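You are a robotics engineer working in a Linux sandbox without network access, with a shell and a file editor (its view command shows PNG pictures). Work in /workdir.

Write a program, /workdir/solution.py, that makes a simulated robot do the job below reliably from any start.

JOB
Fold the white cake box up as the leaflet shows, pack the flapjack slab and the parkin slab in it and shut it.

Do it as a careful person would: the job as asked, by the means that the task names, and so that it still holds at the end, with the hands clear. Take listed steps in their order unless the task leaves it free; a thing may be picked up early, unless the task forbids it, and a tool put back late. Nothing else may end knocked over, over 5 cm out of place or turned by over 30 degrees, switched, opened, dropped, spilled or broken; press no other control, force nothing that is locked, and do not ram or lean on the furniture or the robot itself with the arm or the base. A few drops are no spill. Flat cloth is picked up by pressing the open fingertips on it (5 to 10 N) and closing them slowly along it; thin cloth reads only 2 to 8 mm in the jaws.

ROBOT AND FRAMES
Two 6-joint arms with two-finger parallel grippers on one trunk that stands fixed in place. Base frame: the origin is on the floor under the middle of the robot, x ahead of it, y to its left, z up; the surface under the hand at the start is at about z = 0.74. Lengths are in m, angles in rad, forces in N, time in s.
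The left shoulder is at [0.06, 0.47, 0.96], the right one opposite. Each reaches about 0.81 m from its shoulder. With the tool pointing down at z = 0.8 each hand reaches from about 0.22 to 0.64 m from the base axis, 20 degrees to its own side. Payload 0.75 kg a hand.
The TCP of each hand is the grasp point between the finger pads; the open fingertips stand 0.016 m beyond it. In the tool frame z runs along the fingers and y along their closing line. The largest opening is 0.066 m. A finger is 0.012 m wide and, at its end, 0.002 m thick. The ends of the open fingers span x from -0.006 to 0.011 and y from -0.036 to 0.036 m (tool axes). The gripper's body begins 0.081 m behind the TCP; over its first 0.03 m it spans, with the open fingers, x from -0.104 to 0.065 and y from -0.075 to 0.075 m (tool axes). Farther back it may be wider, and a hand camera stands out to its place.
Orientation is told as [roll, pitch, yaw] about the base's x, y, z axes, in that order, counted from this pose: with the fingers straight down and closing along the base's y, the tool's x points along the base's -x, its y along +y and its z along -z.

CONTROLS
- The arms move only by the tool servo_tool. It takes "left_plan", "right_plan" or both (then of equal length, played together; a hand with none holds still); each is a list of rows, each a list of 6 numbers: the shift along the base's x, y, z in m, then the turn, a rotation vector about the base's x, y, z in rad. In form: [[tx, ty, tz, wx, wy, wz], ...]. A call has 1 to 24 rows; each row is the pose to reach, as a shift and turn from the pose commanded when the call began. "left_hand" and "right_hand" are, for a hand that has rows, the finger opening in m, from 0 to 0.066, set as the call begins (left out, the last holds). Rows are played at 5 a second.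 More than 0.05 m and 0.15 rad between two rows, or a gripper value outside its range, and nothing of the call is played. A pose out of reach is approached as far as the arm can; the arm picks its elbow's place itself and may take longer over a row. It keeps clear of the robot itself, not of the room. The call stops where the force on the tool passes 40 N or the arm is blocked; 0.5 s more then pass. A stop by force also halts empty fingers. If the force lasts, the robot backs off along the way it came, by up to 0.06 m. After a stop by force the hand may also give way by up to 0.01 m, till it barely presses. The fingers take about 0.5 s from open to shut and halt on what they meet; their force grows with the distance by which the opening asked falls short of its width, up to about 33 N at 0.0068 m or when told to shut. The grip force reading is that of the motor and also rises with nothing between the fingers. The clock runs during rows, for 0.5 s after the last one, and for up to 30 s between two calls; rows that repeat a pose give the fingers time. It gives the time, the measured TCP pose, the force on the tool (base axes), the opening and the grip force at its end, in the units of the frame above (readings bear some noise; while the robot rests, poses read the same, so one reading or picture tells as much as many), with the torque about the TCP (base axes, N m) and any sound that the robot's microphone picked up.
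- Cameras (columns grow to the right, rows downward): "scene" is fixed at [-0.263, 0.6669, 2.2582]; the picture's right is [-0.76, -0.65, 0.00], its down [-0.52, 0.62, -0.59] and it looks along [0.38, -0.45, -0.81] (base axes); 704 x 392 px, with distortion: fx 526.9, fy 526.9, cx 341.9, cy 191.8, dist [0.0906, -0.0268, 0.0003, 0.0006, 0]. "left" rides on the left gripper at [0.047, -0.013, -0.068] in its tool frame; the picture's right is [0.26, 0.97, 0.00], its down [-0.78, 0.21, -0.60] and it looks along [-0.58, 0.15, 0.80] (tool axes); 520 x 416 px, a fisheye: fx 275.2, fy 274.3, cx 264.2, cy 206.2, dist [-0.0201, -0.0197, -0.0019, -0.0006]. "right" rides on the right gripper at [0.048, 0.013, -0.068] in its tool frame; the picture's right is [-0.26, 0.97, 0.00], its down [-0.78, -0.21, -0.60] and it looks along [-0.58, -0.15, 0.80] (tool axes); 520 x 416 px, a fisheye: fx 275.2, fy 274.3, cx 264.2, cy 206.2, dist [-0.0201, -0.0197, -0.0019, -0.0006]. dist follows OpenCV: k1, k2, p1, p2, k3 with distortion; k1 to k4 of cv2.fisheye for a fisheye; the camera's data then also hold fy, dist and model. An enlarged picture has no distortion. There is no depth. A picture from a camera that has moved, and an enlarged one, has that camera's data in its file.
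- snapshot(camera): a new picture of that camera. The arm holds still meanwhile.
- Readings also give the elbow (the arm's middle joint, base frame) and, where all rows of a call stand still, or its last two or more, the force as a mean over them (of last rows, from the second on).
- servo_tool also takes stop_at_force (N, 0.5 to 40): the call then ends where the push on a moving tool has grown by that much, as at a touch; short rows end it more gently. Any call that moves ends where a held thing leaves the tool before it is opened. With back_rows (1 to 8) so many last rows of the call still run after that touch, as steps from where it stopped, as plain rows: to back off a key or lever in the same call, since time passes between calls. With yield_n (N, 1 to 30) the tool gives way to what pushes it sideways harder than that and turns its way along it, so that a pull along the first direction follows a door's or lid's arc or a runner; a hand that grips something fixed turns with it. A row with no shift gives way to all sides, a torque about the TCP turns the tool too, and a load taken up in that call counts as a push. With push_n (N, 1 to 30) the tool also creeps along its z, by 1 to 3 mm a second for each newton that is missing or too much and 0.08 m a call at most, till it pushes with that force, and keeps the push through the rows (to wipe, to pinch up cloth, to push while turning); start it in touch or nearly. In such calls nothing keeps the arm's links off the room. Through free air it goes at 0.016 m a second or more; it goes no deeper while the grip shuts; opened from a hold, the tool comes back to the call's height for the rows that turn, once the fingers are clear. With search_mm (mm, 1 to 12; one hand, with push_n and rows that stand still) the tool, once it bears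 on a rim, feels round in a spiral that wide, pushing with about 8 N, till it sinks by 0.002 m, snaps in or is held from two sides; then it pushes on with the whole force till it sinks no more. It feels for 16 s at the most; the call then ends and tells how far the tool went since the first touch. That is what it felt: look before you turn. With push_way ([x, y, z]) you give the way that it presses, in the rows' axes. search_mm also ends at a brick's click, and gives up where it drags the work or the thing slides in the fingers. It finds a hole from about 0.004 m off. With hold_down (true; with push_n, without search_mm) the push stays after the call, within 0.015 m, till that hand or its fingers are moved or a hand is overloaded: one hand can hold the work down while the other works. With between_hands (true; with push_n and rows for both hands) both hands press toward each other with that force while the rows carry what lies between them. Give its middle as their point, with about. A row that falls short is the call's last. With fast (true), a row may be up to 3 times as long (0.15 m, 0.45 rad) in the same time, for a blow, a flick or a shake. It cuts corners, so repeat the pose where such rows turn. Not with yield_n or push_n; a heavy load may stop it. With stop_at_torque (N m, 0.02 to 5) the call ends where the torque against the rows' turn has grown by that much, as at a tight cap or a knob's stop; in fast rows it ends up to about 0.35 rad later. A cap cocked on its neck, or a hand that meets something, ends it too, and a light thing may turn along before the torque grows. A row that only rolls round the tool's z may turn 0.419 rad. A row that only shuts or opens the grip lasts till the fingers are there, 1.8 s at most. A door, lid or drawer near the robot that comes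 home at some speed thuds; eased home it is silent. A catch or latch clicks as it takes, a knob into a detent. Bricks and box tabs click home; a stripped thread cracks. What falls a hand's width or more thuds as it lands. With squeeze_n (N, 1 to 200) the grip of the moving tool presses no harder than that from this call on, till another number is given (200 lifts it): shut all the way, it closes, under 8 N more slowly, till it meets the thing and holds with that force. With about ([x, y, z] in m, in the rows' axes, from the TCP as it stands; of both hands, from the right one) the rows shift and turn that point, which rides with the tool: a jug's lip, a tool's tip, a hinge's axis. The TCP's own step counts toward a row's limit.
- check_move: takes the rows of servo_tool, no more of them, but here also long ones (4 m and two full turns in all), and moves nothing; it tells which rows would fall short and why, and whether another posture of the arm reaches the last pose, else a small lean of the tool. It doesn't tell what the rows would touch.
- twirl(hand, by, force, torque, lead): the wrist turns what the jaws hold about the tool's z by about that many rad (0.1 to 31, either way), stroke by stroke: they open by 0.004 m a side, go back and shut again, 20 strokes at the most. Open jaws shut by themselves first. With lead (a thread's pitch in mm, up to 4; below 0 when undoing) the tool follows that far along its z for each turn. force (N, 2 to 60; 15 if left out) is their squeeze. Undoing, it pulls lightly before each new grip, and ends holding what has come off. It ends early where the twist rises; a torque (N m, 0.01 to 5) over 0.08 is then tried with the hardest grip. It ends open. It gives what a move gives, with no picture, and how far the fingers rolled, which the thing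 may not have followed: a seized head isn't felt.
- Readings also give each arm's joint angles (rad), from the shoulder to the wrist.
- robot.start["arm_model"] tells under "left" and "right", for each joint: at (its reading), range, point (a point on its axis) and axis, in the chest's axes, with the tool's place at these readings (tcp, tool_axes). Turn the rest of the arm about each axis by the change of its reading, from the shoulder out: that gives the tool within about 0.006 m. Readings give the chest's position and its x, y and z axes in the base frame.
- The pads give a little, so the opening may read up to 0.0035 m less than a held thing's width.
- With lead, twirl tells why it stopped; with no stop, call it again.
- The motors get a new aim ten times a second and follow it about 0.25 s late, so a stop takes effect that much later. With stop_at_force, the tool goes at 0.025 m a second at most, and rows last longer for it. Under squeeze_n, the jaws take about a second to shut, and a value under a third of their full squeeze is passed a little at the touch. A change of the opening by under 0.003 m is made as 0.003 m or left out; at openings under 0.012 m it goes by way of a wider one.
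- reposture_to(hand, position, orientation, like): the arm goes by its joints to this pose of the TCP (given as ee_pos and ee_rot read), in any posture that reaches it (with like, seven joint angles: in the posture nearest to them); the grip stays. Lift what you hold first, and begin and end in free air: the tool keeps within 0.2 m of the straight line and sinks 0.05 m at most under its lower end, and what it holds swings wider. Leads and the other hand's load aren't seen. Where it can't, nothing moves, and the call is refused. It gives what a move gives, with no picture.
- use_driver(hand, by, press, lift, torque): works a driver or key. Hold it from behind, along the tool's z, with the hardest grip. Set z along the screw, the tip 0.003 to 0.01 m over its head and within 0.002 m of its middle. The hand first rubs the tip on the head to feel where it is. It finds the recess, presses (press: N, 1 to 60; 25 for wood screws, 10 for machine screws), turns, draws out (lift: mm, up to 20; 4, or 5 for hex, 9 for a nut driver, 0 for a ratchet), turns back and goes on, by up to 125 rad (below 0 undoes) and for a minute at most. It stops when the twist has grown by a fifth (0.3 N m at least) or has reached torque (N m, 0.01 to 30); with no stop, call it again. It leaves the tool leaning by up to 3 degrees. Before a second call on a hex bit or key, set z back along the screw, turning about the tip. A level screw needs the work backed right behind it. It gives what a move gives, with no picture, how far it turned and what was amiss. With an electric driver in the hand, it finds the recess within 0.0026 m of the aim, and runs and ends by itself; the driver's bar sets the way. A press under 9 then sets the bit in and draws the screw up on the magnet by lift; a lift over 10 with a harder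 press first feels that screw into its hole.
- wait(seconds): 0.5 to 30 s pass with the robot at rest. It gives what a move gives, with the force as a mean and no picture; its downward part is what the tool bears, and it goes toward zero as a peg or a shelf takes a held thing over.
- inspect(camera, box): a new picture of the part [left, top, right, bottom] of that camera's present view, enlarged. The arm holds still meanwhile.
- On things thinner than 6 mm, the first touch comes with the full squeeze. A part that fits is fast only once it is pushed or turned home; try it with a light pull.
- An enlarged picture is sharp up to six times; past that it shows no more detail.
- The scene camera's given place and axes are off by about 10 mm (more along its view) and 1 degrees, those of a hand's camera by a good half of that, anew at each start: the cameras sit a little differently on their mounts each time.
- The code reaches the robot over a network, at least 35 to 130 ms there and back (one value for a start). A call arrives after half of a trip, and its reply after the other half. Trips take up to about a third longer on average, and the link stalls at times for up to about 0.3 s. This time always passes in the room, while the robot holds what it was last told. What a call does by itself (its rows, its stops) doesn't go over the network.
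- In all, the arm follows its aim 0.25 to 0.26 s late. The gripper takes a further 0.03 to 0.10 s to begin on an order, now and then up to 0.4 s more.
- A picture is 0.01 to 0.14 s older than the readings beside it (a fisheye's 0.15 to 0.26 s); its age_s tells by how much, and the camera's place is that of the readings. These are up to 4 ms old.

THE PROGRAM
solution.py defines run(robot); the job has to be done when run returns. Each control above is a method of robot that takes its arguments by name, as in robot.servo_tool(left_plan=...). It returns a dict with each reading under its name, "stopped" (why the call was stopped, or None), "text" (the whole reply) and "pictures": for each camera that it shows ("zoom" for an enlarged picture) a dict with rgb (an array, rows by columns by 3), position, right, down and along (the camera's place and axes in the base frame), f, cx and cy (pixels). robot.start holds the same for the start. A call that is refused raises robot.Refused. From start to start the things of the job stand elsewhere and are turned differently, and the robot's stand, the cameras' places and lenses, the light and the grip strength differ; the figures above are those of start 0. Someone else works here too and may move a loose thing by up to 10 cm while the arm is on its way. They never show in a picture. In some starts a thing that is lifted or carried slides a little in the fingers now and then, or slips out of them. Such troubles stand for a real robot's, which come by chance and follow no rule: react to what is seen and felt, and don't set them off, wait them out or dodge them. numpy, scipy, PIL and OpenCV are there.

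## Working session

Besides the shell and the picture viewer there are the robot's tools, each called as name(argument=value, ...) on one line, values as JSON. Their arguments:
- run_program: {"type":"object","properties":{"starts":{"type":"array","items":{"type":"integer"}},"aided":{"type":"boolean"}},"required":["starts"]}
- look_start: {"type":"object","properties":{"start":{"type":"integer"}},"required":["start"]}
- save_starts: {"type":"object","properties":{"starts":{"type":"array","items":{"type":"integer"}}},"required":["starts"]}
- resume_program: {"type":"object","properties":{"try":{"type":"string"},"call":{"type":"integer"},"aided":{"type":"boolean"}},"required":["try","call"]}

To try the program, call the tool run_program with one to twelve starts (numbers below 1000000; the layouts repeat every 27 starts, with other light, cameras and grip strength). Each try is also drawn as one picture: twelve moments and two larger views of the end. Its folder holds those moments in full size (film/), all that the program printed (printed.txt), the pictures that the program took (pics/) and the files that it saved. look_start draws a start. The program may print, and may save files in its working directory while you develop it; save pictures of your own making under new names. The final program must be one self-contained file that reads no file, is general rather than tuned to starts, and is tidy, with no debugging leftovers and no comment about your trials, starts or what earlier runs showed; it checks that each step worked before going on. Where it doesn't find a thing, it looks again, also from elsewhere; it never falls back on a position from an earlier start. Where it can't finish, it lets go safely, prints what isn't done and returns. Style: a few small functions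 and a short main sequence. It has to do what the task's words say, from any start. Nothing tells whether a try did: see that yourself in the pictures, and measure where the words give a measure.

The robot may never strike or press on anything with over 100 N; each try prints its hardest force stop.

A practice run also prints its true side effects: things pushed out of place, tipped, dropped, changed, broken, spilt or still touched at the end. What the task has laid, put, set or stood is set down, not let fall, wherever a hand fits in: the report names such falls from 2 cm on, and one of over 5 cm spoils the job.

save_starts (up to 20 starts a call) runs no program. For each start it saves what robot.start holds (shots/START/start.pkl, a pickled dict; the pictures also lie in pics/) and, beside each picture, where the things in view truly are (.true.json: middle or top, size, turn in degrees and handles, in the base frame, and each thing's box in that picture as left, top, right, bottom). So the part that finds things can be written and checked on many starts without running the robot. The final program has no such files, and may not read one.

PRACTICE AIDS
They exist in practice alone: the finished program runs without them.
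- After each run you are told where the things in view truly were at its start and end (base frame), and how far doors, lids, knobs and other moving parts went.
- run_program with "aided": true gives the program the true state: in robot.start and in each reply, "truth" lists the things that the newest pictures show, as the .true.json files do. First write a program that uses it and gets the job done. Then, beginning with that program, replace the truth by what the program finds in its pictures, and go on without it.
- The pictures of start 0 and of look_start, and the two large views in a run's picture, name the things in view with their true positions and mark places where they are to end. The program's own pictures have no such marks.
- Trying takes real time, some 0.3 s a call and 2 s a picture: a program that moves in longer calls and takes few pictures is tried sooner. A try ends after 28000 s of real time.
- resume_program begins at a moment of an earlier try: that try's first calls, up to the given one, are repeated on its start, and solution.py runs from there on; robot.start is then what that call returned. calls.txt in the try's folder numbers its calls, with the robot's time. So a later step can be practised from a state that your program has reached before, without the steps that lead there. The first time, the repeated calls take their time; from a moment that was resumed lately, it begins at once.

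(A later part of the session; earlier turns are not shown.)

```bash
cd /workdir/f; cat e_steps.py g_main.py
```

```text
# ---------------------------------------------------------------- moving the box

SLIDE_LEAD = vec(1.07, 1.07, 1.2)  # the card trails the fingers


def slide(rig, box, spot):
    """Both hands press on the flat blank and slide it to a spot."""
    nearest = max(280, rig.edge + 20)
    stages = [box.at(*(box.spot + (spot - box.spot) * SLIDE_LEAD * t)) for t in np.linspace(0, 1, 7)]

    def path(hand, point):
        return [touching(put(stage.pose, (*point, CARD)), lean(SIGN[hand] * 90, 35)) for stage in stages]

    def margin(paths):
        front, back = (np.array(paths[hand])[:, :3] for hand in (FRONT, BACK))
        reach = [np.linalg.norm(T[:, :, 3] - HAND * T[:, :, 2] - SHOULDER[hand], axis=1) for hand, T in ((FRONT, front), (BACK, back))]
        return min(575 - np.max(reach), min(front[:, 0, 3].min(), back[:, 0, 3].min()) - nearest, nearest + 265 - front[:, 0, 3].max(),
                   (back - front)[:, 1, 3].min() - 100, np.linalg.norm((back - front)[:, :, 3], axis=1).min() - 150)

    options = [[path(hand, (x, y)) for x in (-40, 0, 40) for y in ys] for hand, ys in ((FRONT, (-105, -45, 10)), (BACK, (60, 100, 150, 200)))]
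    paths = max(({FRONT: front, BACK: back} for front in options[0] for back in options[1]), key=margin)
    for hand, path in paths.items():
        come(rig, hand, [raised(path[0], 8), path[-1]], SHUT, back=0, up=60, watch=box, within=4)
    rig.move_both({hand: [path[0], (path[0], down(12))] for hand, path in paths.items()}, step=4)
    ways = {hand: [unit(B[:3, 3] - A[:3, 3]) * 5 + down(12) for A, B in zip(path, path[1:])] for hand, path in paths.items()}
    rig.move_both({hand: [(path[0], ways[hand][0]), *zip(path[1:], ways[hand])] for hand, path in paths.items()}, step=8, hold=2)
    rig.move_both({hand: [(path[-1], FREE), raised(path[-1], 50)] for hand, path in paths.items()}, step=12)
    return box.at(*spot)


def front_grip(box, slant=0):
    return box.place("base") @ tool_at((0, -73.2, 22), lean(0, slant))


def take_front(rig, box, goal, slant=0):
    """The front hand pinches the front wall and takes the box to goal, rocking it on its back crease if need be."""
    path = [front_grip(box.folded({"base": angle}), slant) for angle in np.linspace(box.angles["base"], goal.angles["base"], 4)]
    path.append(front_grip(goal, slant))
    come(rig, FRONT, path, 40, back=45, up=15, watch=box)
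    pinch(rig, FRONT)
    rig.move(FRONT, *path[1:], step=9, hold=2)


def rocked(box, on_lid):
    """The box with its bent back crease lying on its lid, or on its base."""
    bend = box.angles["base"] + box.angles["back wall"]
    return box.folded({"base": bend * on_lid, "back wall": bend * (not on_lid)})


def carry_box(rig, box, spot, on_lid):
    goal = rocked(box, on_lid).at(*spot)
    take_front(rig, box, goal, 18)
    leave(rig, FRONT, 40, 45, 15)
    return goal


# ---------------------------------------------------------------- folding the sides, wings and flap

class Edge:
    """Stops for an open hand whose outer fingertip works at the free edge of a flat panel."""
    OPENING = 44

    def __init__(self, box, name, along, roll, rock, slant, tilt):
        _, way, self.crease, outline = PANELS[name]
        self.pose, self.out, self.length = box.pose, vec(*way, 0), (outline @ way).max() - self.crease
        self.along, self.roll, self.rock, self.slant, self.tilt = along, roll, rock, slant, tilt

    def stop(self, reach, height, inward, upward, slant, tilt=10, yaw=0, corner=0):
        out, side = self.out, np.cross((0, 0, 1), self.out)
        R = lean(np.degrees(np.arctan2(out[1], out[0])), 0, self.roll)
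        R = rz(np.radians(yaw)) @ turn(side * np.radians(tilt)) @ turn(out * np.radians(slant)) @ R
        tip = vec(3.4 + 4.9 * corner * np.sign(R[:, 0] @ side), self.OPENING / 2 * np.sign(R[:, 1] @ out), 15)
        T = self.pose @ tool_at(out * (self.crease + reach) + np.abs(side) * self.along + (0, 0, height), R, tip)
        return T, self.pose[:3, :3] @ (vec(0, 0, upward) - out * inward)

    def beside(self, height, upward=0):
        return self.stop(self.length + 8, height, 0, upward, 0, 10, 12 * self.rock, self.rock)

    def catching(self, force):
        """One corner of the tip lifts the edge a little by friction, and the other corner swings in under it."""
        s = self.rock
        return [self.stop(self.length, height, inward, upward, s * slant, 10, s * yaw, s) for height, inward, upward, slant, yaw in
                ((0, 4, -2, 0, 12), (0, force, -2, 0, 12), (5, force, 1, 20, 12), (5, force, 2, 20, -3))]

    def pushing(self, degrees, force=5, away=0):
        a, L, t = np.radians(degrees), self.length, np.clip((degrees - 45) / 45, 0, 1)
        slant, tilt = 20 * self.rock * (1 - t) + self.slant * t, np.interp(degrees, (0, 30), (10, self.tilt))
        if degrees < 50:
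            inward = np.interp(degrees, (15, 45), (18, 9)) * force / 5
            return self.stop(L * np.cos(a) + away, L * np.sin(a) - 4, inward, 0.6 * force, slant, tilt, -3 * self.rock, -self.rock)
        reach, height = 0.7 * L * np.cos(a) + 1.5 * np.sin(a), 1.5 + 0.7 * L * np.sin(a) - 1.5 * np.cos(a)
        return self.stop(reach + away, height, force * np.sin(a), force * np.cos(a), slant, tilt, 0, -np.sign(slant))


# For each panel: where the front hand presses, how the back hand meets the edge, and how far it bends the crease.
EDGE_FOLDS = {
    "far side": ((-15, -50), (26, -90, -1, -33, 28), 147),
    "near side": ((10, -48), (6, -90, 1, 22, 18), 147),
    "far wing": ((-22, 168), (232, -90, -1, -35, 9), 160),
    "near wing": ((32, 168), (222, -90, 1, 17, 25), 160),
    "flap": ((0, 150), (-2, 90, 1, 5, 30), 118),
}
HOLD = 25


def fold_edge(rig, box, name):
    """One hand holds the card down; the other turns a panel up by its edge and overbends it, so that it stays upright."""
    def lift(*stops, **options):
        """Gives how far the finger has gone on beyond its aim."""
        against = [(holding, down(hold) - 0.6 * vec(*push) * (1, 1, 0)) for _, push in stops]
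        rig.move_both({BACK: stops, FRONT: against}, **options)
        return -arm.lag() @ box.pose[:3, :3] @ edge.out

    def catch(force):
        """Feel for the table, then lift the edge; tells whether the finger has kept it."""
        lift(edge.beside(7), edge.beside(0, -5), step=4, hold=2)
        edge.pose = raised(edge.pose, np.clip(arm.lag()[2], -4, 4))
        stops = edge.catching(force) + [edge.pushing(a) for a in (15, 30, 45)]
        beyond = max(lift(stop, step=3) for stop in stops[:2])
        if all(lift(stop, step=3) < max(beyond, 0) + 15 for stop in stops[2:]):
            return True
        lift((raised(arm.tool(arm.aim), 12), FREE), edge.beside(20), step=8, hold=2)
        return False

    point, manner, top = EDGE_FOLDS[name]
    edge, arm, angle = Edge(box, name, *manner), rig.arms[BACK], box.angles[name]
    start = [edge.beside(7), *edge.catching(0)] if angle < 20 else [edge.pushing(min(angle - 8, 70), 0, away=8)]
    holding = press(rig, FRONT, box, *point, lean(90, 35), HOLD)
    come(rig, BACK, start + [edge.pushing(a) for a in (45, 90, top)], edge.OPENING, back=0, up=60, within=2)
    sag, hold = arm.sag, HOLD - np.clip(np.linalg.norm(rig.arms[FRONT].force) - 28, 0, 6)
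    if angle < 20 and not any(catch(force) for force in (18, 21, 24)):
        raise Failed(f"the finger slips off the edge of the {name}")
    lift(*[edge.pushing(a) for a in np.linspace(85, top, 5)], step=5, hold=2)
    for _ in range(2):
        arm.learn_sag()
        lift(edge.pushing(top), hold=2)
    rig.call("wait", seconds=5)
    arm.sag = sag
    lift(edge.pushing(115, 0), edge.pushing(85, 0), edge.stop(26, 0.7 * edge.length + 6, 0, 0, edge.slant, edge.tilt), step=8)
    leave(rig, BACK, edge.OPENING, 40, 50)
    park(rig, BACK)
    leave(rig, FRONT, SHUT, 30, 60)
    return box


# ---------------------------------------------------------------- folding the ears, the front wall and the back wall

TIPPING = (352, -90, 1, 70)


def side_grip(box, side):
    s = PANELS[side][1][0]
    return box.place(side) @ tool_at((99 * s, 15, CARD / 2), lean(-90 - 58 * s, 90, 90 * s))


def steady(rig, box, side):
    """The back hand takes a side, slides the box to where its front is worked on and presses it down there."""
    goal = box.at(*site(rig, 375, 10, 0, 103)).folded({side: 90})
    there = side_grip(goal, side)
    come(rig, BACK, [side_grip(box, side), there], 40, back=50, up=30, watch=box, within=2)
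    pinch(rig, BACK)
    rig.move(BACK, there, there, there, (there, down(12)), step=12, hold=2)
    return goal


def sweep_ear(rig, hand, box, name, R, top=135):
    """Shut fingers sweep an ear round by its top edge, past the square so that it stays there."""
    side, (x, y), stops = PANELS[name][0], np.sign(PANELS[name][3][0]), []
    for angle in np.linspace(min(box.angles[name], 30) - 20, top, 8):
        frame = box.folded({name: angle, side: np.interp(angle, (-20, 40), (box.angles[side] - 8, 87))}).place(name)
        point = put(frame, (x * 128, y * 103, -10.5))
        stops.append((tool_at(point, box.pose[:3, :3] @ R, vec(2.4, 0, 1)), frame[:3, 2] * np.clip(angle / 40, 0, 3)))
    come(rig, hand, stops, SHUT, back=0, up=50, within=2)
    rig.move(hand, *stops[1:], step=8)
    rig.call("wait", seconds=6)
    rig.move(hand, stops[5], (stops[4][0], FREE), raised(stops[4][0], 50), step=10)


def sweep_ears(rig, hand, box, headings, tilt):
    """Fold those of the ears that are not yet folded, while the other hand holds the box."""
    box = glance(rig, hand, box)
    for name, heading in headings.items():
        if box.angles[name] < 60:
            sweep_ear(rig, hand, box, name, lean(heading, tilt))
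    park(rig, hand)
    return box


def fold_front_ear(rig, box, name, heading):
    box = sweep_ears(rig, FRONT, steady(rig, box, PANELS[name][0]), {name: heading}, 25)
    leave(rig, BACK, 40, 55, 50)
    return box


def fold_back_ears(rig, box):
    goal = box.at(*site(rig, *TIPPING))
    take_front(rig, box, goal)
    rig.move(FRONT, (front_grip(goal), down(12)))
    box = sweep_ears(rig, BACK, goal, {"far back ear": -70, "near back ear": -110}, 30)
    leave(rig, FRONT, 40, 45, 30)
    return box


def rolling(box, wall, roll, tilt, opening, force):
    """A stop with the inner fingertip on the inner part of the front wall."""
    frame = box.folded({"front wall": wall, "wall top": roll, "inner wall": roll}).place("inner wall")
    R = box.place("base")[:3, :3] @ rx(np.radians(tilt)) @ DOWN
    return tool_at(put(frame, (0, -164, 0)), R, TIP + (0, opening / 2 + 1, 0)), frame[:3, 2] * force


def astride(box, opening, height, tilt=0, y=-78):
    """Tool pose with the fingers on both sides of the front wall and the outer one's tip at y."""
    return box.pose @ tool_at((0, y, height), rx(np.radians(tilt)) @ DOWN, TIP - (0, opening / 2, 0))


def scoop_front_wall(rig, box, held):
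    """The back hand lifts the front of the flat blank; the front hand gets under it and stands the wall up."""
    there, under = side_grip(held, "near side"), raised(rolling(box, 0, 0, 48, 0, 0)[0], 8)
    rig.move(BACK, (there, FREE), side_grip(held.folded({"base": 9}), "near side"))
    come(rig, FRONT, [pose(p=(0, -35, 0)) @ under, rolling(box, 90, 90, 0, 8, 0)], SHUT, back=15, up=60)
    rig.move(FRONT, under, rolling(box.folded({"base": 9}), 20, 4, 48, 0, 1), step=8)
    rig.move_both({BACK: [there, (there, down(14))],
                   FRONT: [rolling(box, 38, 9, 44, 0, 2), rolling(box, 45, 11, 42, 0, 3)]})
    rig.move(FRONT, rolling(box, 55, 14, 38, 44, 3), grip=44, step=9, hold=1)
    rig.move(FRONT, *[rolling(box, wall, roll, tilt, 44, force) for wall, roll, tilt, force in
                      ((75, 19, 30, 4), (90, 25, 24, 5), (91, 35, 18, 6), (91, 45, 12, 6), (90, 55, 5, 6))], step=5)


def right_front_wall(rig, box):
    """Stand up a front wall that has sprung half open."""
    path = [astride(box, 44, 30, 45, -150), astride(box, 44, 36, 30, -80), astride(box, 44, 34, 5, -82)]
    come(rig, FRONT, path, 44, back=15, up=60)
    rig.move(FRONT, *[(T, box.pose[:3, :3] @ (0, 3, -force)) for T, force in zip(path[1:], (0, 5))], step=6)


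def pinch_front_wall(rig, box):
    """Roll the inner part down, then pinch and rock till it lies flat against the outer part."""
    arm = rig.arms[FRONT]
    rig.move(FRONT, rolling(box, 90, 65, 0, 35, 6), grip=35, squeeze_n=HARD, step=5)
    opening, height = 28, 15
    for _ in range(ATTEMPTS):
        rig.move(FRONT, (astride(box, opening, height), down(2)), grip=opening, step=5)
        rig.move(FRONT, (astride(box, opening - 8, 10), FREE), grip=SHUT, step=5, hold=3)
        for tilt in (6, 12, 18, 0):
            rig.move(FRONT, astride(box, arm.opening, 10, tilt), step=5, hold=2)
        if arm.opening < 10:
            break
        opening, height = arm.opening + 6, 8
    leave(rig, FRONT, 30, 55, 30)


def fold_front_wall(rig, box):
    held = steady(rig, box, "near side")
    box = glance(rig, FRONT, held)
    if box.angles["front wall"] < 35:
        scoop_front_wall(rig, box, held)
    else:
        right_front_wall(rig, box)
    pinch_front_wall(rig, box)
    seat_tabs(rig, box)
    park(rig, FRONT)
    leave(rig, BACK, 40, 55, 50)
    return box


def seat_tabs(rig, box, watch=None):
    """Press on the front wall's top till both of its tabs have clicked home in their slots."""
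    places = [box.pose @ tool_at((x, -72, 51), lean(90, 0)) for x in (0, 40, -40)]
    come(rig, FRONT, [raised(places[0], 10)], SHUT, back=0, up=50, watch=watch)
    for T in places:
        rig.move(FRONT, raised(T, 10), T, (T, down(20)), step=4, hold=3)
        rig.move(FRONT, (T, FREE), raised(T, 30), step=10)
        if rig.clicks >= 2:
            break
    return box


def fold_back_wall(rig, box):
    """Hold the back wall flat and tip the tray up against it; the box then lies on its lid, with the crease bent."""
    def tipping(degrees, force, away=0):
        frame = box.folded({"base": degrees}).place("base")
        return tool_at(put(frame, (0, -78.5 - away, 27)), box.pose[:3, :3] @ lean(90, 45, 90)), frame[:3, :3] @ (0, force, force / 10)

    press(rig, BACK, box, 0, 113, turn(np.radians([-36, 3, 0])) @ lean(120, 0), 22)
    stops = [tipping(0, 0, 10)] + [tipping(angle, 11) for angle in np.linspace(0, 90, 10)]
    come(rig, FRONT, stops, SHUT, back=15, up=60)
    rig.move(FRONT, stops[1], hold=3)
    rig.move(FRONT, *stops[2:], step=7)
    rig.call("wait", seconds=5)
    rig.move(FRONT, *[tipping(angle, 3) for angle in (75, 60, 50)], tipping(45, 0, 12), step=8)
    leave(rig, FRONT, SHUT, 20, 30)
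    park(rig, FRONT)
    leave(rig, BACK, SHUT, 30, 60)
    return box


# ---------------------------------------------------------------- the slabs

SLAB_LOOKS = [(300, 350, 1000, 0, 0, 0), (450, 350, 1000, 0, 0, 0), (300, 130, 1020, 0, 0, 0), (430, 130, 1020, 0, 0, 0),
              (230, 470, 1000, 20, 0, 0), (450, 500, 1000, 0, 0, 0)]
SLOTS = {BACK: -32, FRONT: 30.5}
ROUTES = {BACK: [(0, 330, 182), (0, 130, 182), (0, 0, 66)], FRONT: [(0, -170, 66), (0, 0, 66)]}  # over the lid, over the front wall


def sight_slabs(rig, names):
    """Where these slabs lie, from as many stations as it takes."""
    spots = {}
    for station in SLAB_LOOKS:
        for hand in HANDS:
            if len(spots) < len(names):
                view = tour(rig, hand, [station])[0]
                seen = {name: find_slab(view, name, (150, 720), (-620, 620), 4) for name in names if name not in spots}
                spots.update({name: spot for name, (score, spot) in seen.items() if score > 0.62})
    if len(spots) < len(names):
        raise Failed("a slab cannot be found")
    return spots


def slab_grips(arm, spot, goal, leans):
    """The best pair of tool poses to take a slab at spot and to have it at the pose goal.
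    leans are the turns of the hand, about the goal's x and y, that may be used."""
    def merit(pair):
        q, p = arm.joints(pair[0]), arm.joints(pair[1])
        if q is None or p is None:
            return -100
        stretch = max(np.linalg.norm(put(T, (0, 0, -HAND)) - SHOULDER[arm.hand]) for T in pair)
        return min(joint_room(q), joint_room(p), 0.3) * 5 - 0.1 * np.abs(q - p).sum() - max(stretch - 545, 0) / 40 - 4 * pair[0][2, 2]

    places = [goal @ tool_at((0, 0, 8), turn(np.radians([*leaning, 0])) @ lean(heading, 0)) for leaning in leans for heading in (0, 180)]
    return max(((on_table(*(spot + (0, 0, flip))) @ inv(goal) @ T, T) for T in places for flip in (0, 180)), key=merit)


def take_slab(rig, hand, name, spot, grip):
    """Take a slab, looking at it again on the way down; gives the pose in which it was taken."""
    for above in (110, 30):
        rig.reach(hand, raised(grip, above), step=15, within=2)
        score, seen = find_slab(rig.picture(hand), name, *[(c - 60, c + 60) for c in spot[:2]], 1.5)
        seen[2] = spot[2] + (seen[2] - spot[2] + 90) % 180 - 90
        if score < 0.6 or np.abs(seen - spot).max() > (40 if above > 50 else 10):
            raise Failed(f"the {name} has been moved")
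        grip, spot = on_table(*seen) @ inv(on_table(*spot)) @ grip, seen
    rig.reach(hand, raised(grip, 25), grip, step=8)
    if not 44 < shut(rig, hand, 4) < 54:
        raise Failed(f"the fingers have missed the {name}")
    return grip


def move_slab(rig, hand, name, spot, goal, leans, route):
    """Carry a slab to the pose goal by a route of offsets from it, and set it down; if that fails, put it back."""
    arm = rig.arms[hand]
    grip, place = slab_grips(arm, spot, goal, leans)
    stops = [pose(p=offset) @ place for offset in route]
    hover(rig, hand, [raised(grip, 110), grip, *stops], OPEN)
    grip = take_slab(rig, hand, name, spot, grip)
    lifted = raised(grip, min(route[0][2], 70))
    try:
        rig.move(hand, raised(grip, 10), step=8)
        rig.move(hand, lifted, *stops, step=20, hold=2)
        rig.reach(hand, stops[-1])
        rig.reach(hand, raised(place, 10), step=10)
        rig.move(hand, place, step=3, hold=2)
    except Failed:
        if arm.opening > 44:
            passed = np.argmin([np.linalg.norm((T - arm.tool())[:2, 3]) for T in [lifted] + stops])
            rig.move(hand, raised(arm.tool(), 20), *stops[:passed][::-1], lifted, grip, step=12, hold=2)
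        raise
    leave(rig, hand, 56, 50, 30)
    park(rig, hand)


def side_of(spot):
    return BACK if spot[1] > 0 else FRONT


def clear_slabs(rig, box):
    """Put the slabs at the table's ends, out of the way of the folding."""
    leans = [(a, b) for a in (-7, 0, 7) for b in (-20, 0, 20)]
    for _ in range(2 * TRIES):
        spots = {name: spot for name, spot in sight_slabs(rig, BANDS).items() if abs(spot[1]) < 435 + 35 * abs(np.sin(np.radians(spot[2])))}
        if not spots:
            return box
        try:
            for name, spot in spots.items():
                move_slab(rig, side_of(spot), name, spot, on_table(450, np.sign(spot[1]) * 455, 0), leans, [(0, 0, 10)])
        except Failed:
            let_go(rig)
    raise Failed("the slabs cannot be moved")


def is_packed(box, spot):
    corners = put(inv(box.pose) @ on_table(*spot), [SLAB * (a, b, 0) / 2 for a in (-1, 1) for b in (-1, 1)])
    return (np.abs(corners[:, :2]) < (83, 75)).all()


def pack_slabs(rig, box):
    for name, spot in sight_slabs(rig, BANDS).items():
        if not is_packed(box, spot):
            hand = side_of(spot)
            goal = box.pose @ pose(rz(np.pi / 2), (SLOTS[hand], 3, CARD))
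            move_slab(rig, hand, name, spot, goal, [(0, -6 * SIGN[hand])], ROUTES[hand])
    if not all(is_packed(box, spot) for spot in sight_slabs(rig, BANDS).values()):
        raise Failed("a slab is not in the box")
    return box


# ---------------------------------------------------------------- shutting the lid

# The back wall's and the lid's angles, the push, where along the lid the fingertips are and their tilt.
LID_PATH = [(52, 0, 2, 248, 45), (68, 0, 2, 248, 45), (80, 0, 2, 248, 45), (90, 0, 2, 248, 45),
            (90, 15, 2, 244, 44), (90, 30, 2, 240, 42), (90, 45, 3, 235, 40), (90, 60, 3, 212, 42)]


def shut_lid(rig, box):
    """The back hand brings the lid over and down; the front hand first steadies the box, then tucks the flap in."""
    def closing(wall, lid, force, y=212, tilt=42, away=0):
        frame = box.folded({"back wall": wall, "lid": lid}).place("lid")
        R = box.pose[:3, :3] @ lean(-90, tilt, 90)
        if wall + lid < 69:
            point = put(frame, (0, 269, -away)) + 20 * unit(R @ vec(0, 0.42 * np.sign(R[:, 1] @ box.pose[:3, 1]), 1))
        else:
            point = put(frame, (0, y, -away))
        return touching(point, R, frame[:3, 2]), frame[:3, 2] * force

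    def tucking(lid, flap, force, y=293):
        frame = box.folded({"back wall": 90, "lid": lid, "flap": flap}).place("flap")
        return touching(put(frame, (0, y, 0)), pointing, frame[:3, 2]), frame[:3, 2] * force

    wall, lid = box.angles["back wall"], box.angles["lid"]
    path = [stage for stage in LID_PATH if sum(stage[:2]) > wall + lid + 5] or LID_PATH[-1:]
    pointing = box.pose[:3, :3] @ lean(90, 55, 90)
    resting = touching(put(box.pose, (0, -69, 51)), pointing)
    waiting = backed(resting, 58)
    come(rig, FRONT, [raised(resting, 8), waiting, tucking(70, 15, 0)], SHUT, back=0, up=40, watch=box)
    rig.move(FRONT, resting, (resting, down(8)), step=4)
    come(rig, BACK, [closing(wall, lid, 0, *path[0][3:], away=10), closing(90, 90, 0)], SHUT, back=50, up=10)
    rig.move(BACK, closing(wall, lid, 1, *path[0][3:]), *[closing(*stage) for stage in path], step=8, hold=2)
    rig.move(FRONT, (resting, FREE), waiting, raised(waiting, 30), step=12)
    rig.move(BACK, closing(90, 70, 3), step=4, hold=2)
    rig.reach(FRONT, tucking(70, 15, 0)[0], step=10)
    rig.move(FRONT, *[tucking(70, flap, 3 * (flap > 70)) for flap in (40, 65, 85, 106)], step=5, hold=2)
    for lid, y in ((74, 293), (78, 290)):
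        rig.move_both({BACK: [closing(90, lid, 4)], FRONT: [tucking(lid, 106, 3, y)]}, step=3, hold=2)
    rig.move(BACK, closing(90, 82, 5), step=3, hold=2)
    rig.move(FRONT, (backed(tucking(78, 106, 0, 290)[0], 40), FREE), step=8)
    rig.move(BACK, closing(90, 90, 14), step=4, hold=4)
    rig.call("wait", seconds=5)
    leave(rig, BACK, SHUT, 0, 60)
    return box


# ---------------------------------------------------------------- the job

def poses_of(box):
    """The ways in which the box may be lying."""
    return [box, rocked(box, box.angles["base"] < 15)] if 15 < box.angles["base"] + box.angles["back wall"] < 70 else [box]


def bring(rig, box, spot, on_lid):
    """Move the box to a spot, unless it lies there."""
    for _ in range(ATTEMPTS):
        if (np.abs(box.spot - spot) < (12, 22, 5)).all() and (box.angles["base"] > 15) == on_lid:
            return box
        box = carry_box(rig, box, spot, on_lid) if box.angles["front wall"] > 45 else slide(rig, box, spot)
        box = look(rig, poses_of(box))
    raise Failed("the box does not go where it is needed")


def carry_out(rig, box, action, spot, on_lid, folds, least):
    """Do a step until it has worked. folds are the angles that it should leave, least those that must be seen."""
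    for _ in range(ATTEMPTS):
        trouble = None
        try:
            if spot:
                box = bring(rig, box, site(rig, *spot), on_lid)
            box = action(rig, box)
        except Failed as error:
            trouble = error
            let_go(rig)
        done, sprung = box.folded(folds), box.folded({name: 0.6 * folds[name] for name in least})
        guesses = poses_of(box) + [done] * bool(folds) if trouble else poses_of(done) + [box] * bool(folds)
        box = look(rig, guesses + [sprung] * (len(least) > 1), least)
        short = [name for name in least if box.angles[name] < least[name]]
        if not short and (least or not trouble):
            return box
    raise trouble or Failed(f"the {short[0]} does not stay folded")


def edge_step(name, spot, angle, least):
    return f"folding the {name}", lambda rig, box: fold_edge(rig, box, name), spot, "side" not in name, {name: angle}, {name: least}


def ear_step(name, heading):
    return f"folding the {name}", lambda rig, box: fold_front_ear(rig, box, name, heading), None, False, {name: 80}, {name: 50}


ROLLED = dict.fromkeys(["front wall", "wall top", "inner wall", "far side", "near side", "far front ear", "near front ear"], 89.5)
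PACKING = (343, -12, 0, 85)
STEPS = [
    ("clearing the table", clear_slabs, None, False, {}, {}),
    edge_step("far side", (326, 70, 19, 66), 84, 70),
    edge_step("near side", (420, 12, 6, 158), 84, 70),
    ear_step("near front ear", 115),
    ear_step("far front ear", 90),
    ("folding the front wall", fold_front_wall, None, False, ROLLED, {"front wall": 83, "wall top": 70, "inner wall": 70}),
    ("folding the back ears", fold_back_ears, None, False, {"far back ear": 83, "near back ear": 83}, {"far back ear": 50, "near back ear": 50}),
    ("folding the back wall", fold_back_wall, TIPPING, False, {"base": 37}, {"base": 25}),
    edge_step("far wing", TIPPING, 89, 80),
    edge_step("near wing", (433, -180, 3, 158), 89, 80),
    edge_step("flap", (371, -150, 0, 85), 65, 48),
    ("locking the front wall's tabs", lambda rig, box: seat_tabs(rig, box, box), PACKING, False, {}, {}),
    ("packing the slabs", pack_slabs, PACKING, False, {}, {}),
    ("shutting the lid", shut_lid, PACKING, False, {"back wall": 89, "lid": 91}, {"back wall": 80, "lid": 82}),
]


def run(robot):
    rig, left_to_do = Rig(robot), ["finding the box"] + [step[0] for step in STEPS]
    try:
        box = survey(rig)
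        for what, *step in STEPS:
            left_to_do.pop(0)
            box = carry_out(rig, box, *step)
        print("The box is folded, packed and shut.")
    except (Failed, robot.Refused) as trouble:
        print(f"Not done: {', '.join(left_to_do)} ({trouble}).")
        try:
            let_go(rig)
        except (Failed, robot.Refused):
            print("The hands could not be parked.")
```

```bash
cd /workdir/f; cat z_dev.py lg.sh mk.py c.py replay.py ed.py dry.py
```

```text
import pickle,base64,traceback,sys,time
np.set_printoptions(precision=1,suppress=True,linewidth=220)
LOC={'':(0,0),'left lid wing':(-95.3,199.4),'right lid wing':(95.3,199.4),'lid':(0,196.3),'left back ear':(-105.4,100.3),'right back ear':(105.4,100.3),'back wall':(0,100.8),'lid flap':(0,287.2),'right front ear':(105.5,-102.3),'left front ear':(-105.5,-102.3),'front wall':(0,-100.8),'left side':(-105.7,0),'right side':(105.7,0),'wall top':(0,-128.1),'inner wall':(0,-155.1)}
NAMES={'far side':'right side','near side':'left side','far front ear':'right front ear','near front ear':'left front ear','far back ear':'right back ear','near back ear':'left back ear','far wing':'right lid wing','near wing':'left lid wing','flap':'lid flap','base':''}
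SHORT={n:''.join(w[0] for w in n.split()).upper() if ' ' in n else n for n in PANELS};SHORT.update({'front wall':'front','back wall':'back','wall top':'top','inner wall':'inner'})
class D: t0=time.time();n=0;t=0;log=open('log.txt','w');seen={};true=None;gauge=np.eye(4);mirrored=False;calls=[];rig=None
def say(*a): print(D.n,*a,file=D.log);D.log.flush()
class Spy:
    def __init__(s,robot): s.robot=robot;s.start=robot.start;s.Refused=robot.Refused
    def __getattr__(s,name):
        def f(**k):
            D.n+=1
            if time.time()-D.t0>60*globals().get('CAP',150): raise TimeoutError('cap')
            try: r=getattr(s.robot,name)(**k)
            except s.Refused as e: say('  REFUSED',name,str(e)[:70]);raise
            D.t=r.get('time',D.t);who=[f.name for f in traceback.extract_stack()[-9:-1] if f.name not in ('call','play','move','move_both','f','<lambda>','run','play_','_','<genexpr>','carry_out','wrapped_')]
            D.calls.append((D.n,name,who,{a:b for a,b in k.items() if 'plan' not in a},{a:b for a,b in r.items() if a not in('pictures','text')}))
            if name in('snapshot','inspect'):
                for t in r.get('truth',[]): D.seen[t['name']]=(D.n,t)
            elif name=='servo_tool':
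                extra=[l[:160] for l in r['text'].split('\n') if not l.startswith(('time','left_','right_','chest','left joints','right joints','stops so far'))]
                if extra: say('  NOTE',who[-2:],extra)
            return r
        return f
def true_box(since):
    """true state in the program's world"""
    T={k[15:]:t for k,(n,t) in D.seen.items() if n>since and k.startswith('white')}
    def key(n):
        k=NAMES.get(n,n)
        return k.replace('right','X').replace('left','right').replace('X','left') if D.mirrored else k
    old=D.true.angles if D.true else dict.fromkeys(PANELS,0.)
    now={n:T[key(n)]['now'] for n in PANELS if n!='base' and 'now' in T.get(key(n),{})}
    ang={**old,'back wall':old['back wall']+old['base'],'base':0,**now}
    N=[n for n in PANELS if 'centre' in T.get(key(n),{})]
    if len(N)<3: return None,[]
    free=[n for n in PANELS if n!='base' and n not in now and any(n in (PANELS[m][0],PANELS[m][0] and PANELS[PANELS[m][0]][0]) for m in N)]
    B=np.array([T[key(n)]['centre'] for n in N])*1000*(1,-1 if D.mirrored else 1,1)
    def fit(x):
        b0=Box((0,0,0),{**ang,**dict(zip(free,x))});A=np.array([put(b0.place(n),(*LOC[NAMES.get(n,n)],1.5)) for n in N])-(0,0,TABLE)
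        R=Rotation.align_vectors(B-B.mean(0),A-A.mean(0))[0].as_matrix();P=pose(R,B.mean(0)-R@A.mean(0));return P,(put(P,A)-B).ravel()
    x=np.array([ang[n] for n in free],float)
    if free: x=min((least_squares(lambda y:np.r_[fit(y)[1],(y-x)*.01],x0,diff_step=1e-3) for x0 in (x+.1,x*0+85)),key=lambda r:r.cost).x
    ang.update(zip(free,x));P=fit(x)[0];R=P[:3,:3]
    tilt=-np.degrees(np.arcsin(R[2,1]));tilt*=abs(tilt)>3;yaw=spot_of(P)[2];c=put(P,(0,76.5,1.5))
    ang.update({'base':tilt,'back wall':ang['back wall']-tilt})
    D.true=Box((*(c[:2]-76.5*rz(np.radians(yaw))[:2,1]),yaw),ang);return D.true,list(now)+free+['base']
def hook(name):
    def deco(f):
        g=globals()[name];globals()[name]=lambda *a,**k:f(g,*a,**k)
    return deco
@hook('survey')
def _(f,rig):
    b=f(rig);D.mirrored=rig.arms['left'].name!='left';t,_=true_box(0)
    if t: D.gauge=b.pose@inv(t.pose)
    say('survey',b.spot,'M'*D.mirrored,t and b.spot-t.spot,'edge',rig.edge);return b
@hook('track')
def _(f,*a): r=f(*a);D.found[id(r[0])]=r[1];return r
D.found={}
@hook('look')
def _(f,rig,g,panels=()):
    n=D.n;old=D.true.angles if D.true else {};b=f(rig,g,panels);t,seen=true_box(n)
    show=[k for k in PANELS if k in panels or t and abs(t.angles[k]-old.get(k,0))>2.5]
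    say(' look',b.spot.round(),'%.2f'%D.found.get(id(b),0),*(['err',b.spot-spot_of(D.gauge@t.pose)] if t else []),*[f"{SHORT[k]}={b.angles[k]:.0f}"+(f"/{t.angles[k]:.0f}" if k in seen else '') for k in show]);return b
@hook('glance')
def _(f,rig,h,g):
    n=D.n;b=f(rig,h,g);keep=D.true;t,seen=true_box(n);D.true=keep
    say(' glance',*(['err',b.spot-spot_of(D.gauge@t.pose),'goal err',g.spot-spot_of(D.gauge@t.pose)] if t else [b.spot-g.spot]));return b
@hook('let_go')
def _(f,rig):
    e=sys.exc_info();say(' FAILED',repr(e[1])[:150],[x.name for x in traceback.extract_tb(e[2]) if x.name not in('_','<lambda>')][1:]);f(rig)
@hook('sight_slabs')
def _(f,rig,names): r=f(rig,names);say(' slabs',*[v.round() for v in r.values()]);return r
def note(rig,h,tag,box=None,part=TIP):
    a=rig.arms[h];R=box.pose[:3,:3].T if box else np.eye(3)
    say('   ',tag,h[0],*([put(inv(box.pose)@a.tool(),part)] if box else []),'lag',R@a.lag(part),'F',R@a.force,'w %.1f'%a.opening)
def angles(rig,h,*names):
    n=D.n;rig.picture(h);keep=D.true;t,seen=true_box(n);D.true=keep
    return t and ' '.join(f'{SHORT[k]}={t.angles[k]:.1f}' for k in names if k in seen)+f' {spot_of(D.gauge@t.pose)}'
DETAIL=globals().get('DETAIL',('scoop_front_wall','right_front_wall','pinch_front_wall','shut_lid','seat_tabs'))
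D.detail=open('detail.txt','w');_play=Rig.play
def play_(rig,tracks,*a,**k):
    _play(rig,tracks,*a,**k);st=traceback.extract_stack();who=[f.name for f in st]
    hit=[f for f in st if f.name in DETAIL]
    if hit and not {'come','park','settle','go_on'}&set(who):
        h=list(tracks)[-1];n=D.n;rig.picture(h);keep=D.true;t,seen=true_box(n);D.true=keep
        P=inv(D.gauge@t.pose) if t else np.eye(4)
        print(n,hit[-1].name,hit[-1].lineno,*[f"{g[0]}{put(P@rig.arms[g].tool(),TIP).round()} F{(P[:3,:3]@rig.arms[g].force).round()} w{rig.arms[g].opening:.0f}" for g in tracks],*([spot_of(D.gauge@t.pose).round()]+[f'{SHORT[k]}={t.angles[k]:.0f}' for k in seen if abs(t.angles[k]-D.last.get(k,0))>2] if t else []),file=D.detail);D.detail.flush()
        if t: D.last.update({k:t.angles[k] for k in seen if abs(t.angles[k]-D.last.get(k,0))>2})
        D.count[hit[-1].name]=D.count.get(hit[-1].name,0)+1
        if (hit[-1].name,D.count[hit[-1].name]) in D.inject: raise Failed('injected')
D.count={};D.inject=[]
Rig.play=play_;D.last={}
def checkpoint(rig,box,k):
    d=dict(k=k,n=D.n,rig=(rig.edge,rig.clicks),box=(box.spot,box.angles),arms={h:{**a.__dict__,'clear':np.packbits(a.clear>0)} for h,a in rig.arms.items()},D=(D.gauge,D.mirrored,D.true and (D.true.spot,D.true.angles)))
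    pickle.dump(d,open(f'ck_{k}.pkl','wb'));pickle.dump(D.calls,open('calls.pkl','wb'))
def run(robot):
    import zlib
    rig=D.rig=Rig(Spy(robot));first=0;t0=time.time();D.inject=globals().get('INJECT',{}).get(round(robot.start['right_ee_pos'][0]*1e4),[])
    try:
        if 'RESUME' in globals():
            d=pickle.loads(zlib.decompress(base64.b64decode(RESUME)));first,D.n,box=d['k'],d['n'],Box(*d['box']);D.gauge,D.mirrored,t=d['D'];rig.edge,rig.clicks=d.get('rig',(0,2*(first>5)));D.true=t and Box(*t)
            for h,a in d['arms'].items(): rig.arms[h].__dict__.update(a);rig.arms[h].clear=np.float32(np.unpackbits(a['clear']).reshape(416,520))
        else: box=survey(rig)
        for k,(what,*step) in list(enumerate(STEPS))[first:globals().get('STOP')]:
            checkpoint(rig,box,k);say(f'== {k} {what} t={D.t:.0f} min={(time.time()-t0)/60:.0f}');box=carry_out(rig,box,*step)
        checkpoint(rig,box,k+1);say('DONE','t=%.0f real=%.0f'%(D.t,time.time()-t0))
    except Exception as e:
        say('GAVE UP',repr(e),'' if isinstance(e,Failed) else traceback.format_exc()[-600:])
    pickle.dump(D.calls,open('calls.pkl','wb'))
#!/bin/bash
# lg.sh RUN [from-step]
for d in /workdir/runs/$1_start*; do echo "--- ${d##*_}"; awk -v k=${2:-0} '/== /{on=($3>=k)} on||/GAVE UP|DONE/' $d/log.txt | cut -c1-${3:-200}; done
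#!/usr/bin/env python3
# mk.py [final] [@RUN:START:K] [stop=K] [extra files]
import sys,glob,base64,pickle,os,zlib
os.chdir('/workdir/f');src=''.join(open(m+'.py').read() for m in ('a_core','b_box','c_see','d_moves','e_steps','g_main'))
if 'final' not in sys.argv: src+=open('z_dev.py').read()
for a in sys.argv[1:]:
    if a.startswith('@'):
        run,s,k=a[1:].split(':');f=glob.glob(f'/workdir/runs/{run}_start{s}/ck_{k}.pkl')[0];raw=open(f,'rb').read()
        src+=f'\nRESUME={base64.b64encode(zlib.compress(raw))!r}\n';print('resume',f.split('/')[3],pickle.loads(raw)['n'])
    elif '=' in a: k,v=a.split('=');src+=f'\n{k.upper()}={v}\n'
    elif a!='final': src+=open(a+'.py').read()
open('../solution.py','w').write(src);compile(src,'s','exec')
#!/usr/bin/env python3
# c.py RUN START FROM TO : calls
import sys,pickle,numpy as np
np.set_printoptions(precision=1,suppress=True,linewidth=220)
C=pickle.load(open(f'/workdir/runs/{sys.argv[1]}_start{sys.argv[2]}/calls.pkl','rb'))
for n,name,who,k,r in C:
    if int(sys.argv[3])<=n<=int(sys.argv[4]):
        s=f"{n} {r.get('time',0):.0f} {name[:4]} {'/'.join(who[-3:])}"
        if 'left_ee_pos' in r:
            for h in (sys.argv[5:] or ['left','right']): s+=f" {h[0]}{np.round(np.array(r[h+'_ee_pos'])*1000)} F{np.round(r[h+'_ft_force'])} w{r[h+'_opening']*1000:.0f}"
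        print(s)
import sys,pickle,glob,os,json,time
for m in ('a_core','b_box','c_see','d_moves','e_steps','g_main'): exec(open(f'/workdir/f/{m}.py').read())
np.set_printoptions(precision=1,suppress=True,linewidth=220)
def load(run,s,k=None):
    d=f'/workdir/runs/{run}_start{s}';C=pickle.load(open(d+'/calls.pkl','rb'))
    ck=pickle.load(open(sorted(glob.glob(d+'/ck_*.pkl'))[0] if k is None else d+f'/ck_{k}.pkl','rb'));A={}
    for h,a in ck['arms'].items():
        A[h]=Arm.__new__(Arm);A[h].__dict__.update(a);A[h].clear=np.float32(np.unpackbits(a['clear']).reshape(416,520))
    return C,A,ck
def views_of(run,s,C,A):
    """(call number, who, View, truth) for each snapshot"""
    d=f'/workdir/runs/{run}_start{s}/pics';files=sorted(glob.glob(d+'/*.json'),key=lambda f:int(os.path.basename(f).split('_')[0]));files=[f for f in files if not os.path.basename(f).startswith('000')]
    shots=[c for c in C if c[1]=='snapshot'];files=files[-len(shots):];k=0;out=[]
    for n,name,who,kw,r in C:
        if 'left_ee_pos' in r:
            for a in A.values(): a.read(r)
        if name=='snapshot':
            data=json.load(open(files[k]));data['rgb']=cv2.imread(files[k][:-4]+'png')[...,::-1];k+=1
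            arm=[a for a in A.values() if a.name==kw['camera']][0];out.append((n,who,View(arm,data),r.get('truth',[])))
    return out
def overlay(v,box,s=1.0,text=''):
    im=cv2.resize(np.uint8(np.clip(v.rgb[...,::-1],0,255)),None,fx=s,fy=s,interpolation=cv2.INTER_CUBIC).copy()
    if box:
        idx,p,u,n=silhouette(v,box,v.camera())
        for a in u: cv2.circle(im,tuple(np.int32(((a+.5)*s-.5)*8)),7,(255,0,0),-1,cv2.LINE_AA,3)
    cv2.putText(im,text,(5,18),0,.6,(0,255,255),2);return im
def sheet(ims,cols):
    ims=list(ims)+[ims[0]*0]*(-len(ims)%cols);cv2.imwrite('/tmp/m.png',np.vstack([np.hstack(ims[i:i+cols]) for i in range(0,len(ims),cols)]))
def trace(run,s,a,b,box,hand,part=lambda arm:TIP,k=None,only=''):
    C,A,ck=load(run,s,k);P=inv(on_table(*box))
    for n,name,who,kw,r in C:
        if a<=n<=b and 'left_ee_pos' in r and only in '/'.join(who):
            for h in A: A[h].read(r)
            print(n,'%.0f'%r['time'],'/'.join(who[-2:]),*[f"{h[0]} {put(P@A[h].tool(),part(A[h]) if h==hand else TIP)} F{(P[:3,:3]@A[h].force).round()} w{A[h].opening:.1f}" for h in (hand,other(hand))])
def sub(f,a,b):
    f='/workdir/f/'+f+'.py';s=open(f).read();assert s.count(a)==1,(f,a,s.count(a));open(f,'w').write(s.replace(a,b))
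def span(f,a,b,new):
    f='/workdir/f/'+f+'.py';s=open(f).read();i=s.index(a);j=s.index(b,i) if b else len(s);open(f,'w').write(s[:i]+new+s[j:])
import sys,glob,json,pickle
for m in ('a_core','b_box','c_see','d_moves','e_steps','g_main'): exec(open(f'/workdir/f/{m}.py').read())
from scipy.spatial import cKDTree
np.set_printoptions(precision=0,suppress=True,linewidth=220)
_s=open('/workdir/dev/chk.py').read();exec(_s[_s.index('def cuboid'):_s.index('LIM=')])
LIM=dict(reach=22,room=8,j5=12,table=12,plate=25,leaf=20,hands=25,card=8)
REC=[];NOW=['',None]
Arm.lag=lambda s,*a:np.zeros(3)
def _play(s,tracks,grips=None,rest=False,**o):
    for h,g in (grips or {}).items(): s.arms[h].opening=g if g else s.arms[h].opening*0+3
    for k in range(min(map(len,tracks.values()))):
        for h,t in tracks.items(): a=s.arms[h];a.q=a.aim=t[k][:6];a.push=t[k][6:]
        REC.append((NOW[0],NOW[1],{h:(a.q,a.opening) for h,a in s.arms.items()},list(tracks)))
Rig.play=_play
def _rj(s,h,q): s.arms[h].q=s.arms[h].aim=q
Rig.rejoint=_rj;Rig.picture=lambda s,h:None;Rig.call=lambda s,*a,**k:None
refine=lambda b,*a:(b,1)
def look(rig,g,p=()):
    for h in HANDS: park(rig,h)
    NOW[1]=g[0] if not(len(g)>1 and g[0].angles['base']>15 and LAST[0] is False) else g[1];return NOW[1]
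LAST=[None];_cb=carry_box
def carry_box(rig,box,spot,on_lid): LAST[0]=on_lid;NOW[1]=None;return _cb(rig,box,spot,on_lid)
SL={};_ms=move_slab
sight_slabs=lambda rig,names:dict(SL)
def find_slab(v,name,*a): return 1,SL[name].copy()
def move_slab(rig,hand,name,spot,goal,*a):
    global shut
    k=shut;shut=lambda *a:49;_ms(rig,hand,name,spot,goal,*a);shut=k;SL[name]=spot_of(goal)
class Fake:
    class Refused(Exception): pass
def report(foot=535,lim=LIM):
    W={}
    for i,(tag,box,S,moving) in enumerate(REC):
        w=W.setdefault(tag,{});pts={}
        def low(k,v):
            if k not in w or v<w[k][0]: w[k]=(v,i)
        for h,(q,o) in S.items():
            T=forward(h,q);c=h[0].upper();B=put(T,BODY[h]);A=pts[h]=np.r_[B,put(T,fingers(o)),links(h,q)]
            if h not in moving: continue
            low(c+'reach',590-np.linalg.norm(put(T,(0,0,-HAND))-SHOULDER[h]));low(c+'room',np.degrees(joint_room(q)));low(c+'j5',abs(np.degrees(q[4])))
            low(c+'table',B[:,2].min()-TABLE);low(c+'plate',plate(A));P=A[(abs(A[:,1])<380)&(A[:,2]<1010)]
            if len(P) and 'clear' not in tag: low(c+'leaf',leaflet(P,foot))
        if i%2==0: low('hands',cKDTree(pts['left']).query(pts['right'])[0].min())
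    return {t:' '.join(f'{k}={v:.0f}@{i}' for k,(v,i) in w.items() if v<lim.get(k,lim.get(k[1:]))) for t,w in W.items()}
def layout(s):
    D={}
    for f in glob.glob(f'/workdir/shots/{s}/**/*.true.json',recursive=True):
        j=json.load(open(f))
        for t in (j if isinstance(j,list) else j['things']):
            if 'yaw' in t and 'centre' in t: D[t['name']]=vec(t['centre'][0]*1000,t['centre'][1]*1000,t['yaw'])
    b=D['white cake box'];m=abs(b[2])>90
    f=lambda p:vec(p[0],-p[1],(180-p[2]+180)%360-180) if m else p
    return f(b),{n:f(D[n]) for n in BANDS}
def dry(s,steps,inset=0,foot=535):
    REC.clear();F=Fake();F.start=pickle.load(open('/workdir/shots/11/start.pkl','rb'));rig=Rig(F);rig.edge=inset;rig.clicks=2;b,sl=layout(s);SL.update(sl);box=Box(b);LAST[0]=None
    for h in HANDS: rig.arms[h].force=np.zeros(3);_rj(rig,h,inverse(h,outpost(h,*PARK)))
    for what,*st in steps:
        NOW[0]=what
        try: box=carry_out(rig,box,*st)
        except Failed as e: print(s,what,'FAILED',e);break
    return report(foot)
_lg=let_go
def let_go(rig):
    import traceback;print(traceback.format_exc().replace('File "<string>", ','')[-420:]);raise SystemExit
if __name__=='__main__':
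    for t,r in dry(11,STEPS).items(): print(t,':',r)
    print(len(REC))
    for s in range(27):
        try: r=dry(s,[STEPS[0],('slide',lambda r,b:b,*STEPS[1][2:4],{},{})]);print(s,'|'.join(r.values()),end='; ')
        except SystemExit: print(s,'fail')
```

```bash
cd /workdir/f; for s in 35 2 11 7; do echo "--- $s"; awk '/== /{on=($3>=10)} on||/GAVE UP|DONE/' /workdir/runs/057_start$s/log.txt | cut -c1-220; done
```

```text
--- 35
523 == 10 folding the flap t=1012 min=73
537  look [ 382. -153.    0.] 0.82 err [-0.8 -0.5 -0.3]
582  look [ 381. -152.   -0.] 0.77 err [-1.4  0.3 -0.5] flap=72/69
582 == 11 locking the front wall's tabs t=1121 min=81
597  look [382. -13.  -1.] 0.78 err [-1.3  0.9 -0.5] base=0/0 back=38/38
612  look [382. -14.  -1.] 0.78 err [-1.4  0.  -0.6] top=88/90 inner=88/89
612 == 12 packing the slabs t=1172 min=84
618  slabs [450. 452.   0.] [ 450. -452.    0.]
627  FAILED Failed('the parkin slab has been moved') ['pack_slabs', 'move_slab', 'take_slab']
633  look [381. -15.  -1.] 0.78 err [-2.2 -1.  -0.7]
639  slabs [366. 472.   0.] [ 450. -452.    0.]
696  slabs [346.  -8.  88.] [414.  -8.  92.]
698  look [380. -13.   0.] 0.76 err [-0.8 -0.1  0.1]
698 == 13 shutting the lid t=1341 min=93
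744  look [385. -15.  -0.] 0.67 err [-1.5 -3.1 -0.3] back=60/49 lid=29/49 flap=72/33
793  look [ 398. -109.    0.] 0.56 err [-0.5 -3.   0.8] back=60/52 lid=37/51 FW=96/90
807  look [382. -16.  -1.] 0.66 err [-0.8 -2.7  0.1]
855  look [ 398. -106.    0.] 0.56 err [-0.1 -2.7  0.5] back=60/52 lid=38/51
870  look [384. -19.  -1.] 0.63 err [-1.  -3.7 -0.1]
912  look [ 398. -113.    1.] 0.57 err [-0.5 -2.3  0.2] back=61/52 lid=35/51
912 GAVE UP Failed('the back wall does not stay folded') 
--- 2
453 == 10 folding the flap t=856 min=61
470  look [ 372. -150.    0.] 0.89 err [-0.2  0.3 -0.2]
502  look [ 372. -149.    0.] 0.82 err [-0.8  0.8 -0.2] flap=59/68
502 == 11 locking the front wall's tabs t=945 min=68
520  look [341. -14.   0.] 0.91 err [-2.6 -0.   0.1] base=0/0 back=38/39
532  look [342. -11.   0.] 0.92 err [-1.5  3.3 -0. ] top=88/89 inner=88/90
532 == 12 packing the slabs t=995 min=72
538  slabs [450. 456.   2.] [ 450. -452.    4.]
594  slabs [374.  -8.  92.] [310. -12.  92.]
596  look [343. -14.   0.] 0.90 err [-0.8 -0.1  0.1]
596 == 13 shutting the lid t=1120 min=80
643  look [351. -25.   0.] 0.89 err [-0.2 -2.3 -0.2] back=45/50 lid=54/43
689  look [359. -31.   1.] 0.91 err [-1.5 -2.8 -0.3] top=88/95 inner=88/84 back=44/50 lid=56/44
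706  look [345. -20.  -1.] 0.90 err [-1.8 -2.9 -0.2]
752  look [360. -24.  -8.] 0.79 err [-2.1 -4.9  0.7] back=71/50 lid=20/54 FW=102/92 flap=59/4 NW=100/91
766  look [347. -18.  -1.] 0.88 err [-0.8 -3.6  0. ]
813  look [ 358. -130.   -0.] 0.66 err [-0.6 -0.7  0.3] back=86/52 lid=5/56
813 GAVE UP Failed('the lid does not stay folded') 
--- 11
450 == 10 folding the flap t=875 min=58
465  look [ 374. -153.   -0.] 0.90 err [ 0.3  1.  -0.2]
498  look [ 374. -152.   -0.] 0.81 err [-0.4  2.  -0.4] flap=73/66
498 == 11 locking the front wall's tabs t=962 min=64
513  look [348. -18.  -1.] 0.93 err [ 0.6  0.7 -0.3] base=0/0 back=38/38
527  look [348. -17.  -1.] 0.95 err [ 0.2  1.3 -0.4] top=88/89 inner=88/90
527 == 12 packing the slabs t=1012 min=68
533  slabs [446. 452. 178.] [ 450. -452.    0.]
578  slabs [314. -12.  86.] [378. -16.  92.]
580  look [348. -18.  -1.] 0.93 err [ 0.5  0.4 -0.3]
580 == 13 shutting the lid t=1123 min=74
626  look [353. -31.  -0.] 0.85 err [-0.9 -5.5  0.4] top=88/92 inner=88/87 back=50/50 lid=47/43
676  look [356. -30.  -1.] 0.67 err [-0.6 -3.2  0.1] back=70/52 lid=21/54 flap=73/18
691  look [345. -19.  -1.] 0.71 err [-1.3 -1.6  0.1]
735  look [ 352. -119.   -3.] 0.58 err [ 0.1 -0.2 -0.1] back=79/52 lid=16/54 FW=98/90
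750  look [346. -20.   0.] 0.64 err [-0.2 -2.   0.6]
794  look [ 360. -133.    1.] 0.53 err [-0.1  0.8  0.7] back=61/51 lid=45/52 flap=73/29
794 GAVE UP Failed('the back wall does not stay folded') 
--- 7
518 == 10 folding the flap t=1009 min=68
532  look [ 371. -150.   -0.] 0.85 err [-0.  -1.1 -0.4]
577  look [ 370. -149.   -1.] 0.79 err [-0.8 -1.5 -0.5] flap=69/72
577 == 11 locking the front wall's tabs t=1119 min=77
592  look [346. -12.  -0.] 0.83 err [-0.8 -1.  -0.2] base=0/0 back=36/37
604  look [346. -10.  -0.] 0.82 err [-1.   0.3 -0.2] top=88/90 inner=88/90
604 == 12 packing the slabs t=1167 min=80
610  slabs [454. 456. 178.] [ 446. -452.    4.]
625   NOTE ['pack_slabs', 'move_slab'] ['stopped in row 10 (right hand): the held thing left the tool; the commanded pose is now the measured one']
625  FAILED Failed('stopped in row 10 (right hand): the held thing left the tool; the commanded pose is now the measured one') ['pack_slabs', 'move_slab', 'move', 'move_both', 'play_', 'play']
631  look [347. -13.  -0.] 0.83 err [-0.5 -2.8 -0.1]
637  slabs [438. 440. 174.] [ 446. -452.    2.]
694  slabs [378. -12.  94.] [318. -12.  92.]
696  look [347. -11.  -0.] 0.80 err [-0.  -0.7 -0.1]
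696 == 13 shutting the lid t=1347 min=89
740  look [ 623. -137.  -16.] 0.58 err [ 273.2 -130.5  -15.6] FBE=84/89 back=-2/88 lid=2/94 flap=69/85 NBE=84/89
752  FAILED Failed('the fingers have missed the wall of the box') ['bring', 'carry_box', 'take_front', 'pinch']
758  look [ 694. -138.   -5.] 0.56 err [ 344.7 -132.    -4.8] back=-2/88 lid=3/94
758  FAILED Failed('the left arm cannot reach its work') ['bring', 'carry_box', 'take_front', 'come', 'hover', 'wrist_for']
762  look [ 695. -141.   -6.] 0.57 err [ 345.  -135.2   -5. ] back=-3/88 lid=3/94
762  FAILED Failed('the left arm cannot reach its work') ['bring', 'carry_box', 'take_front', 'come', 'hover', 'wrist_for']
764  look [ 695. -141.   -6.] 0.57 err [ 345.1 -135.1   -5.1] back=-3/88 lid=3/94
764 GAVE UP Failed('the left arm cannot reach its work') 
```

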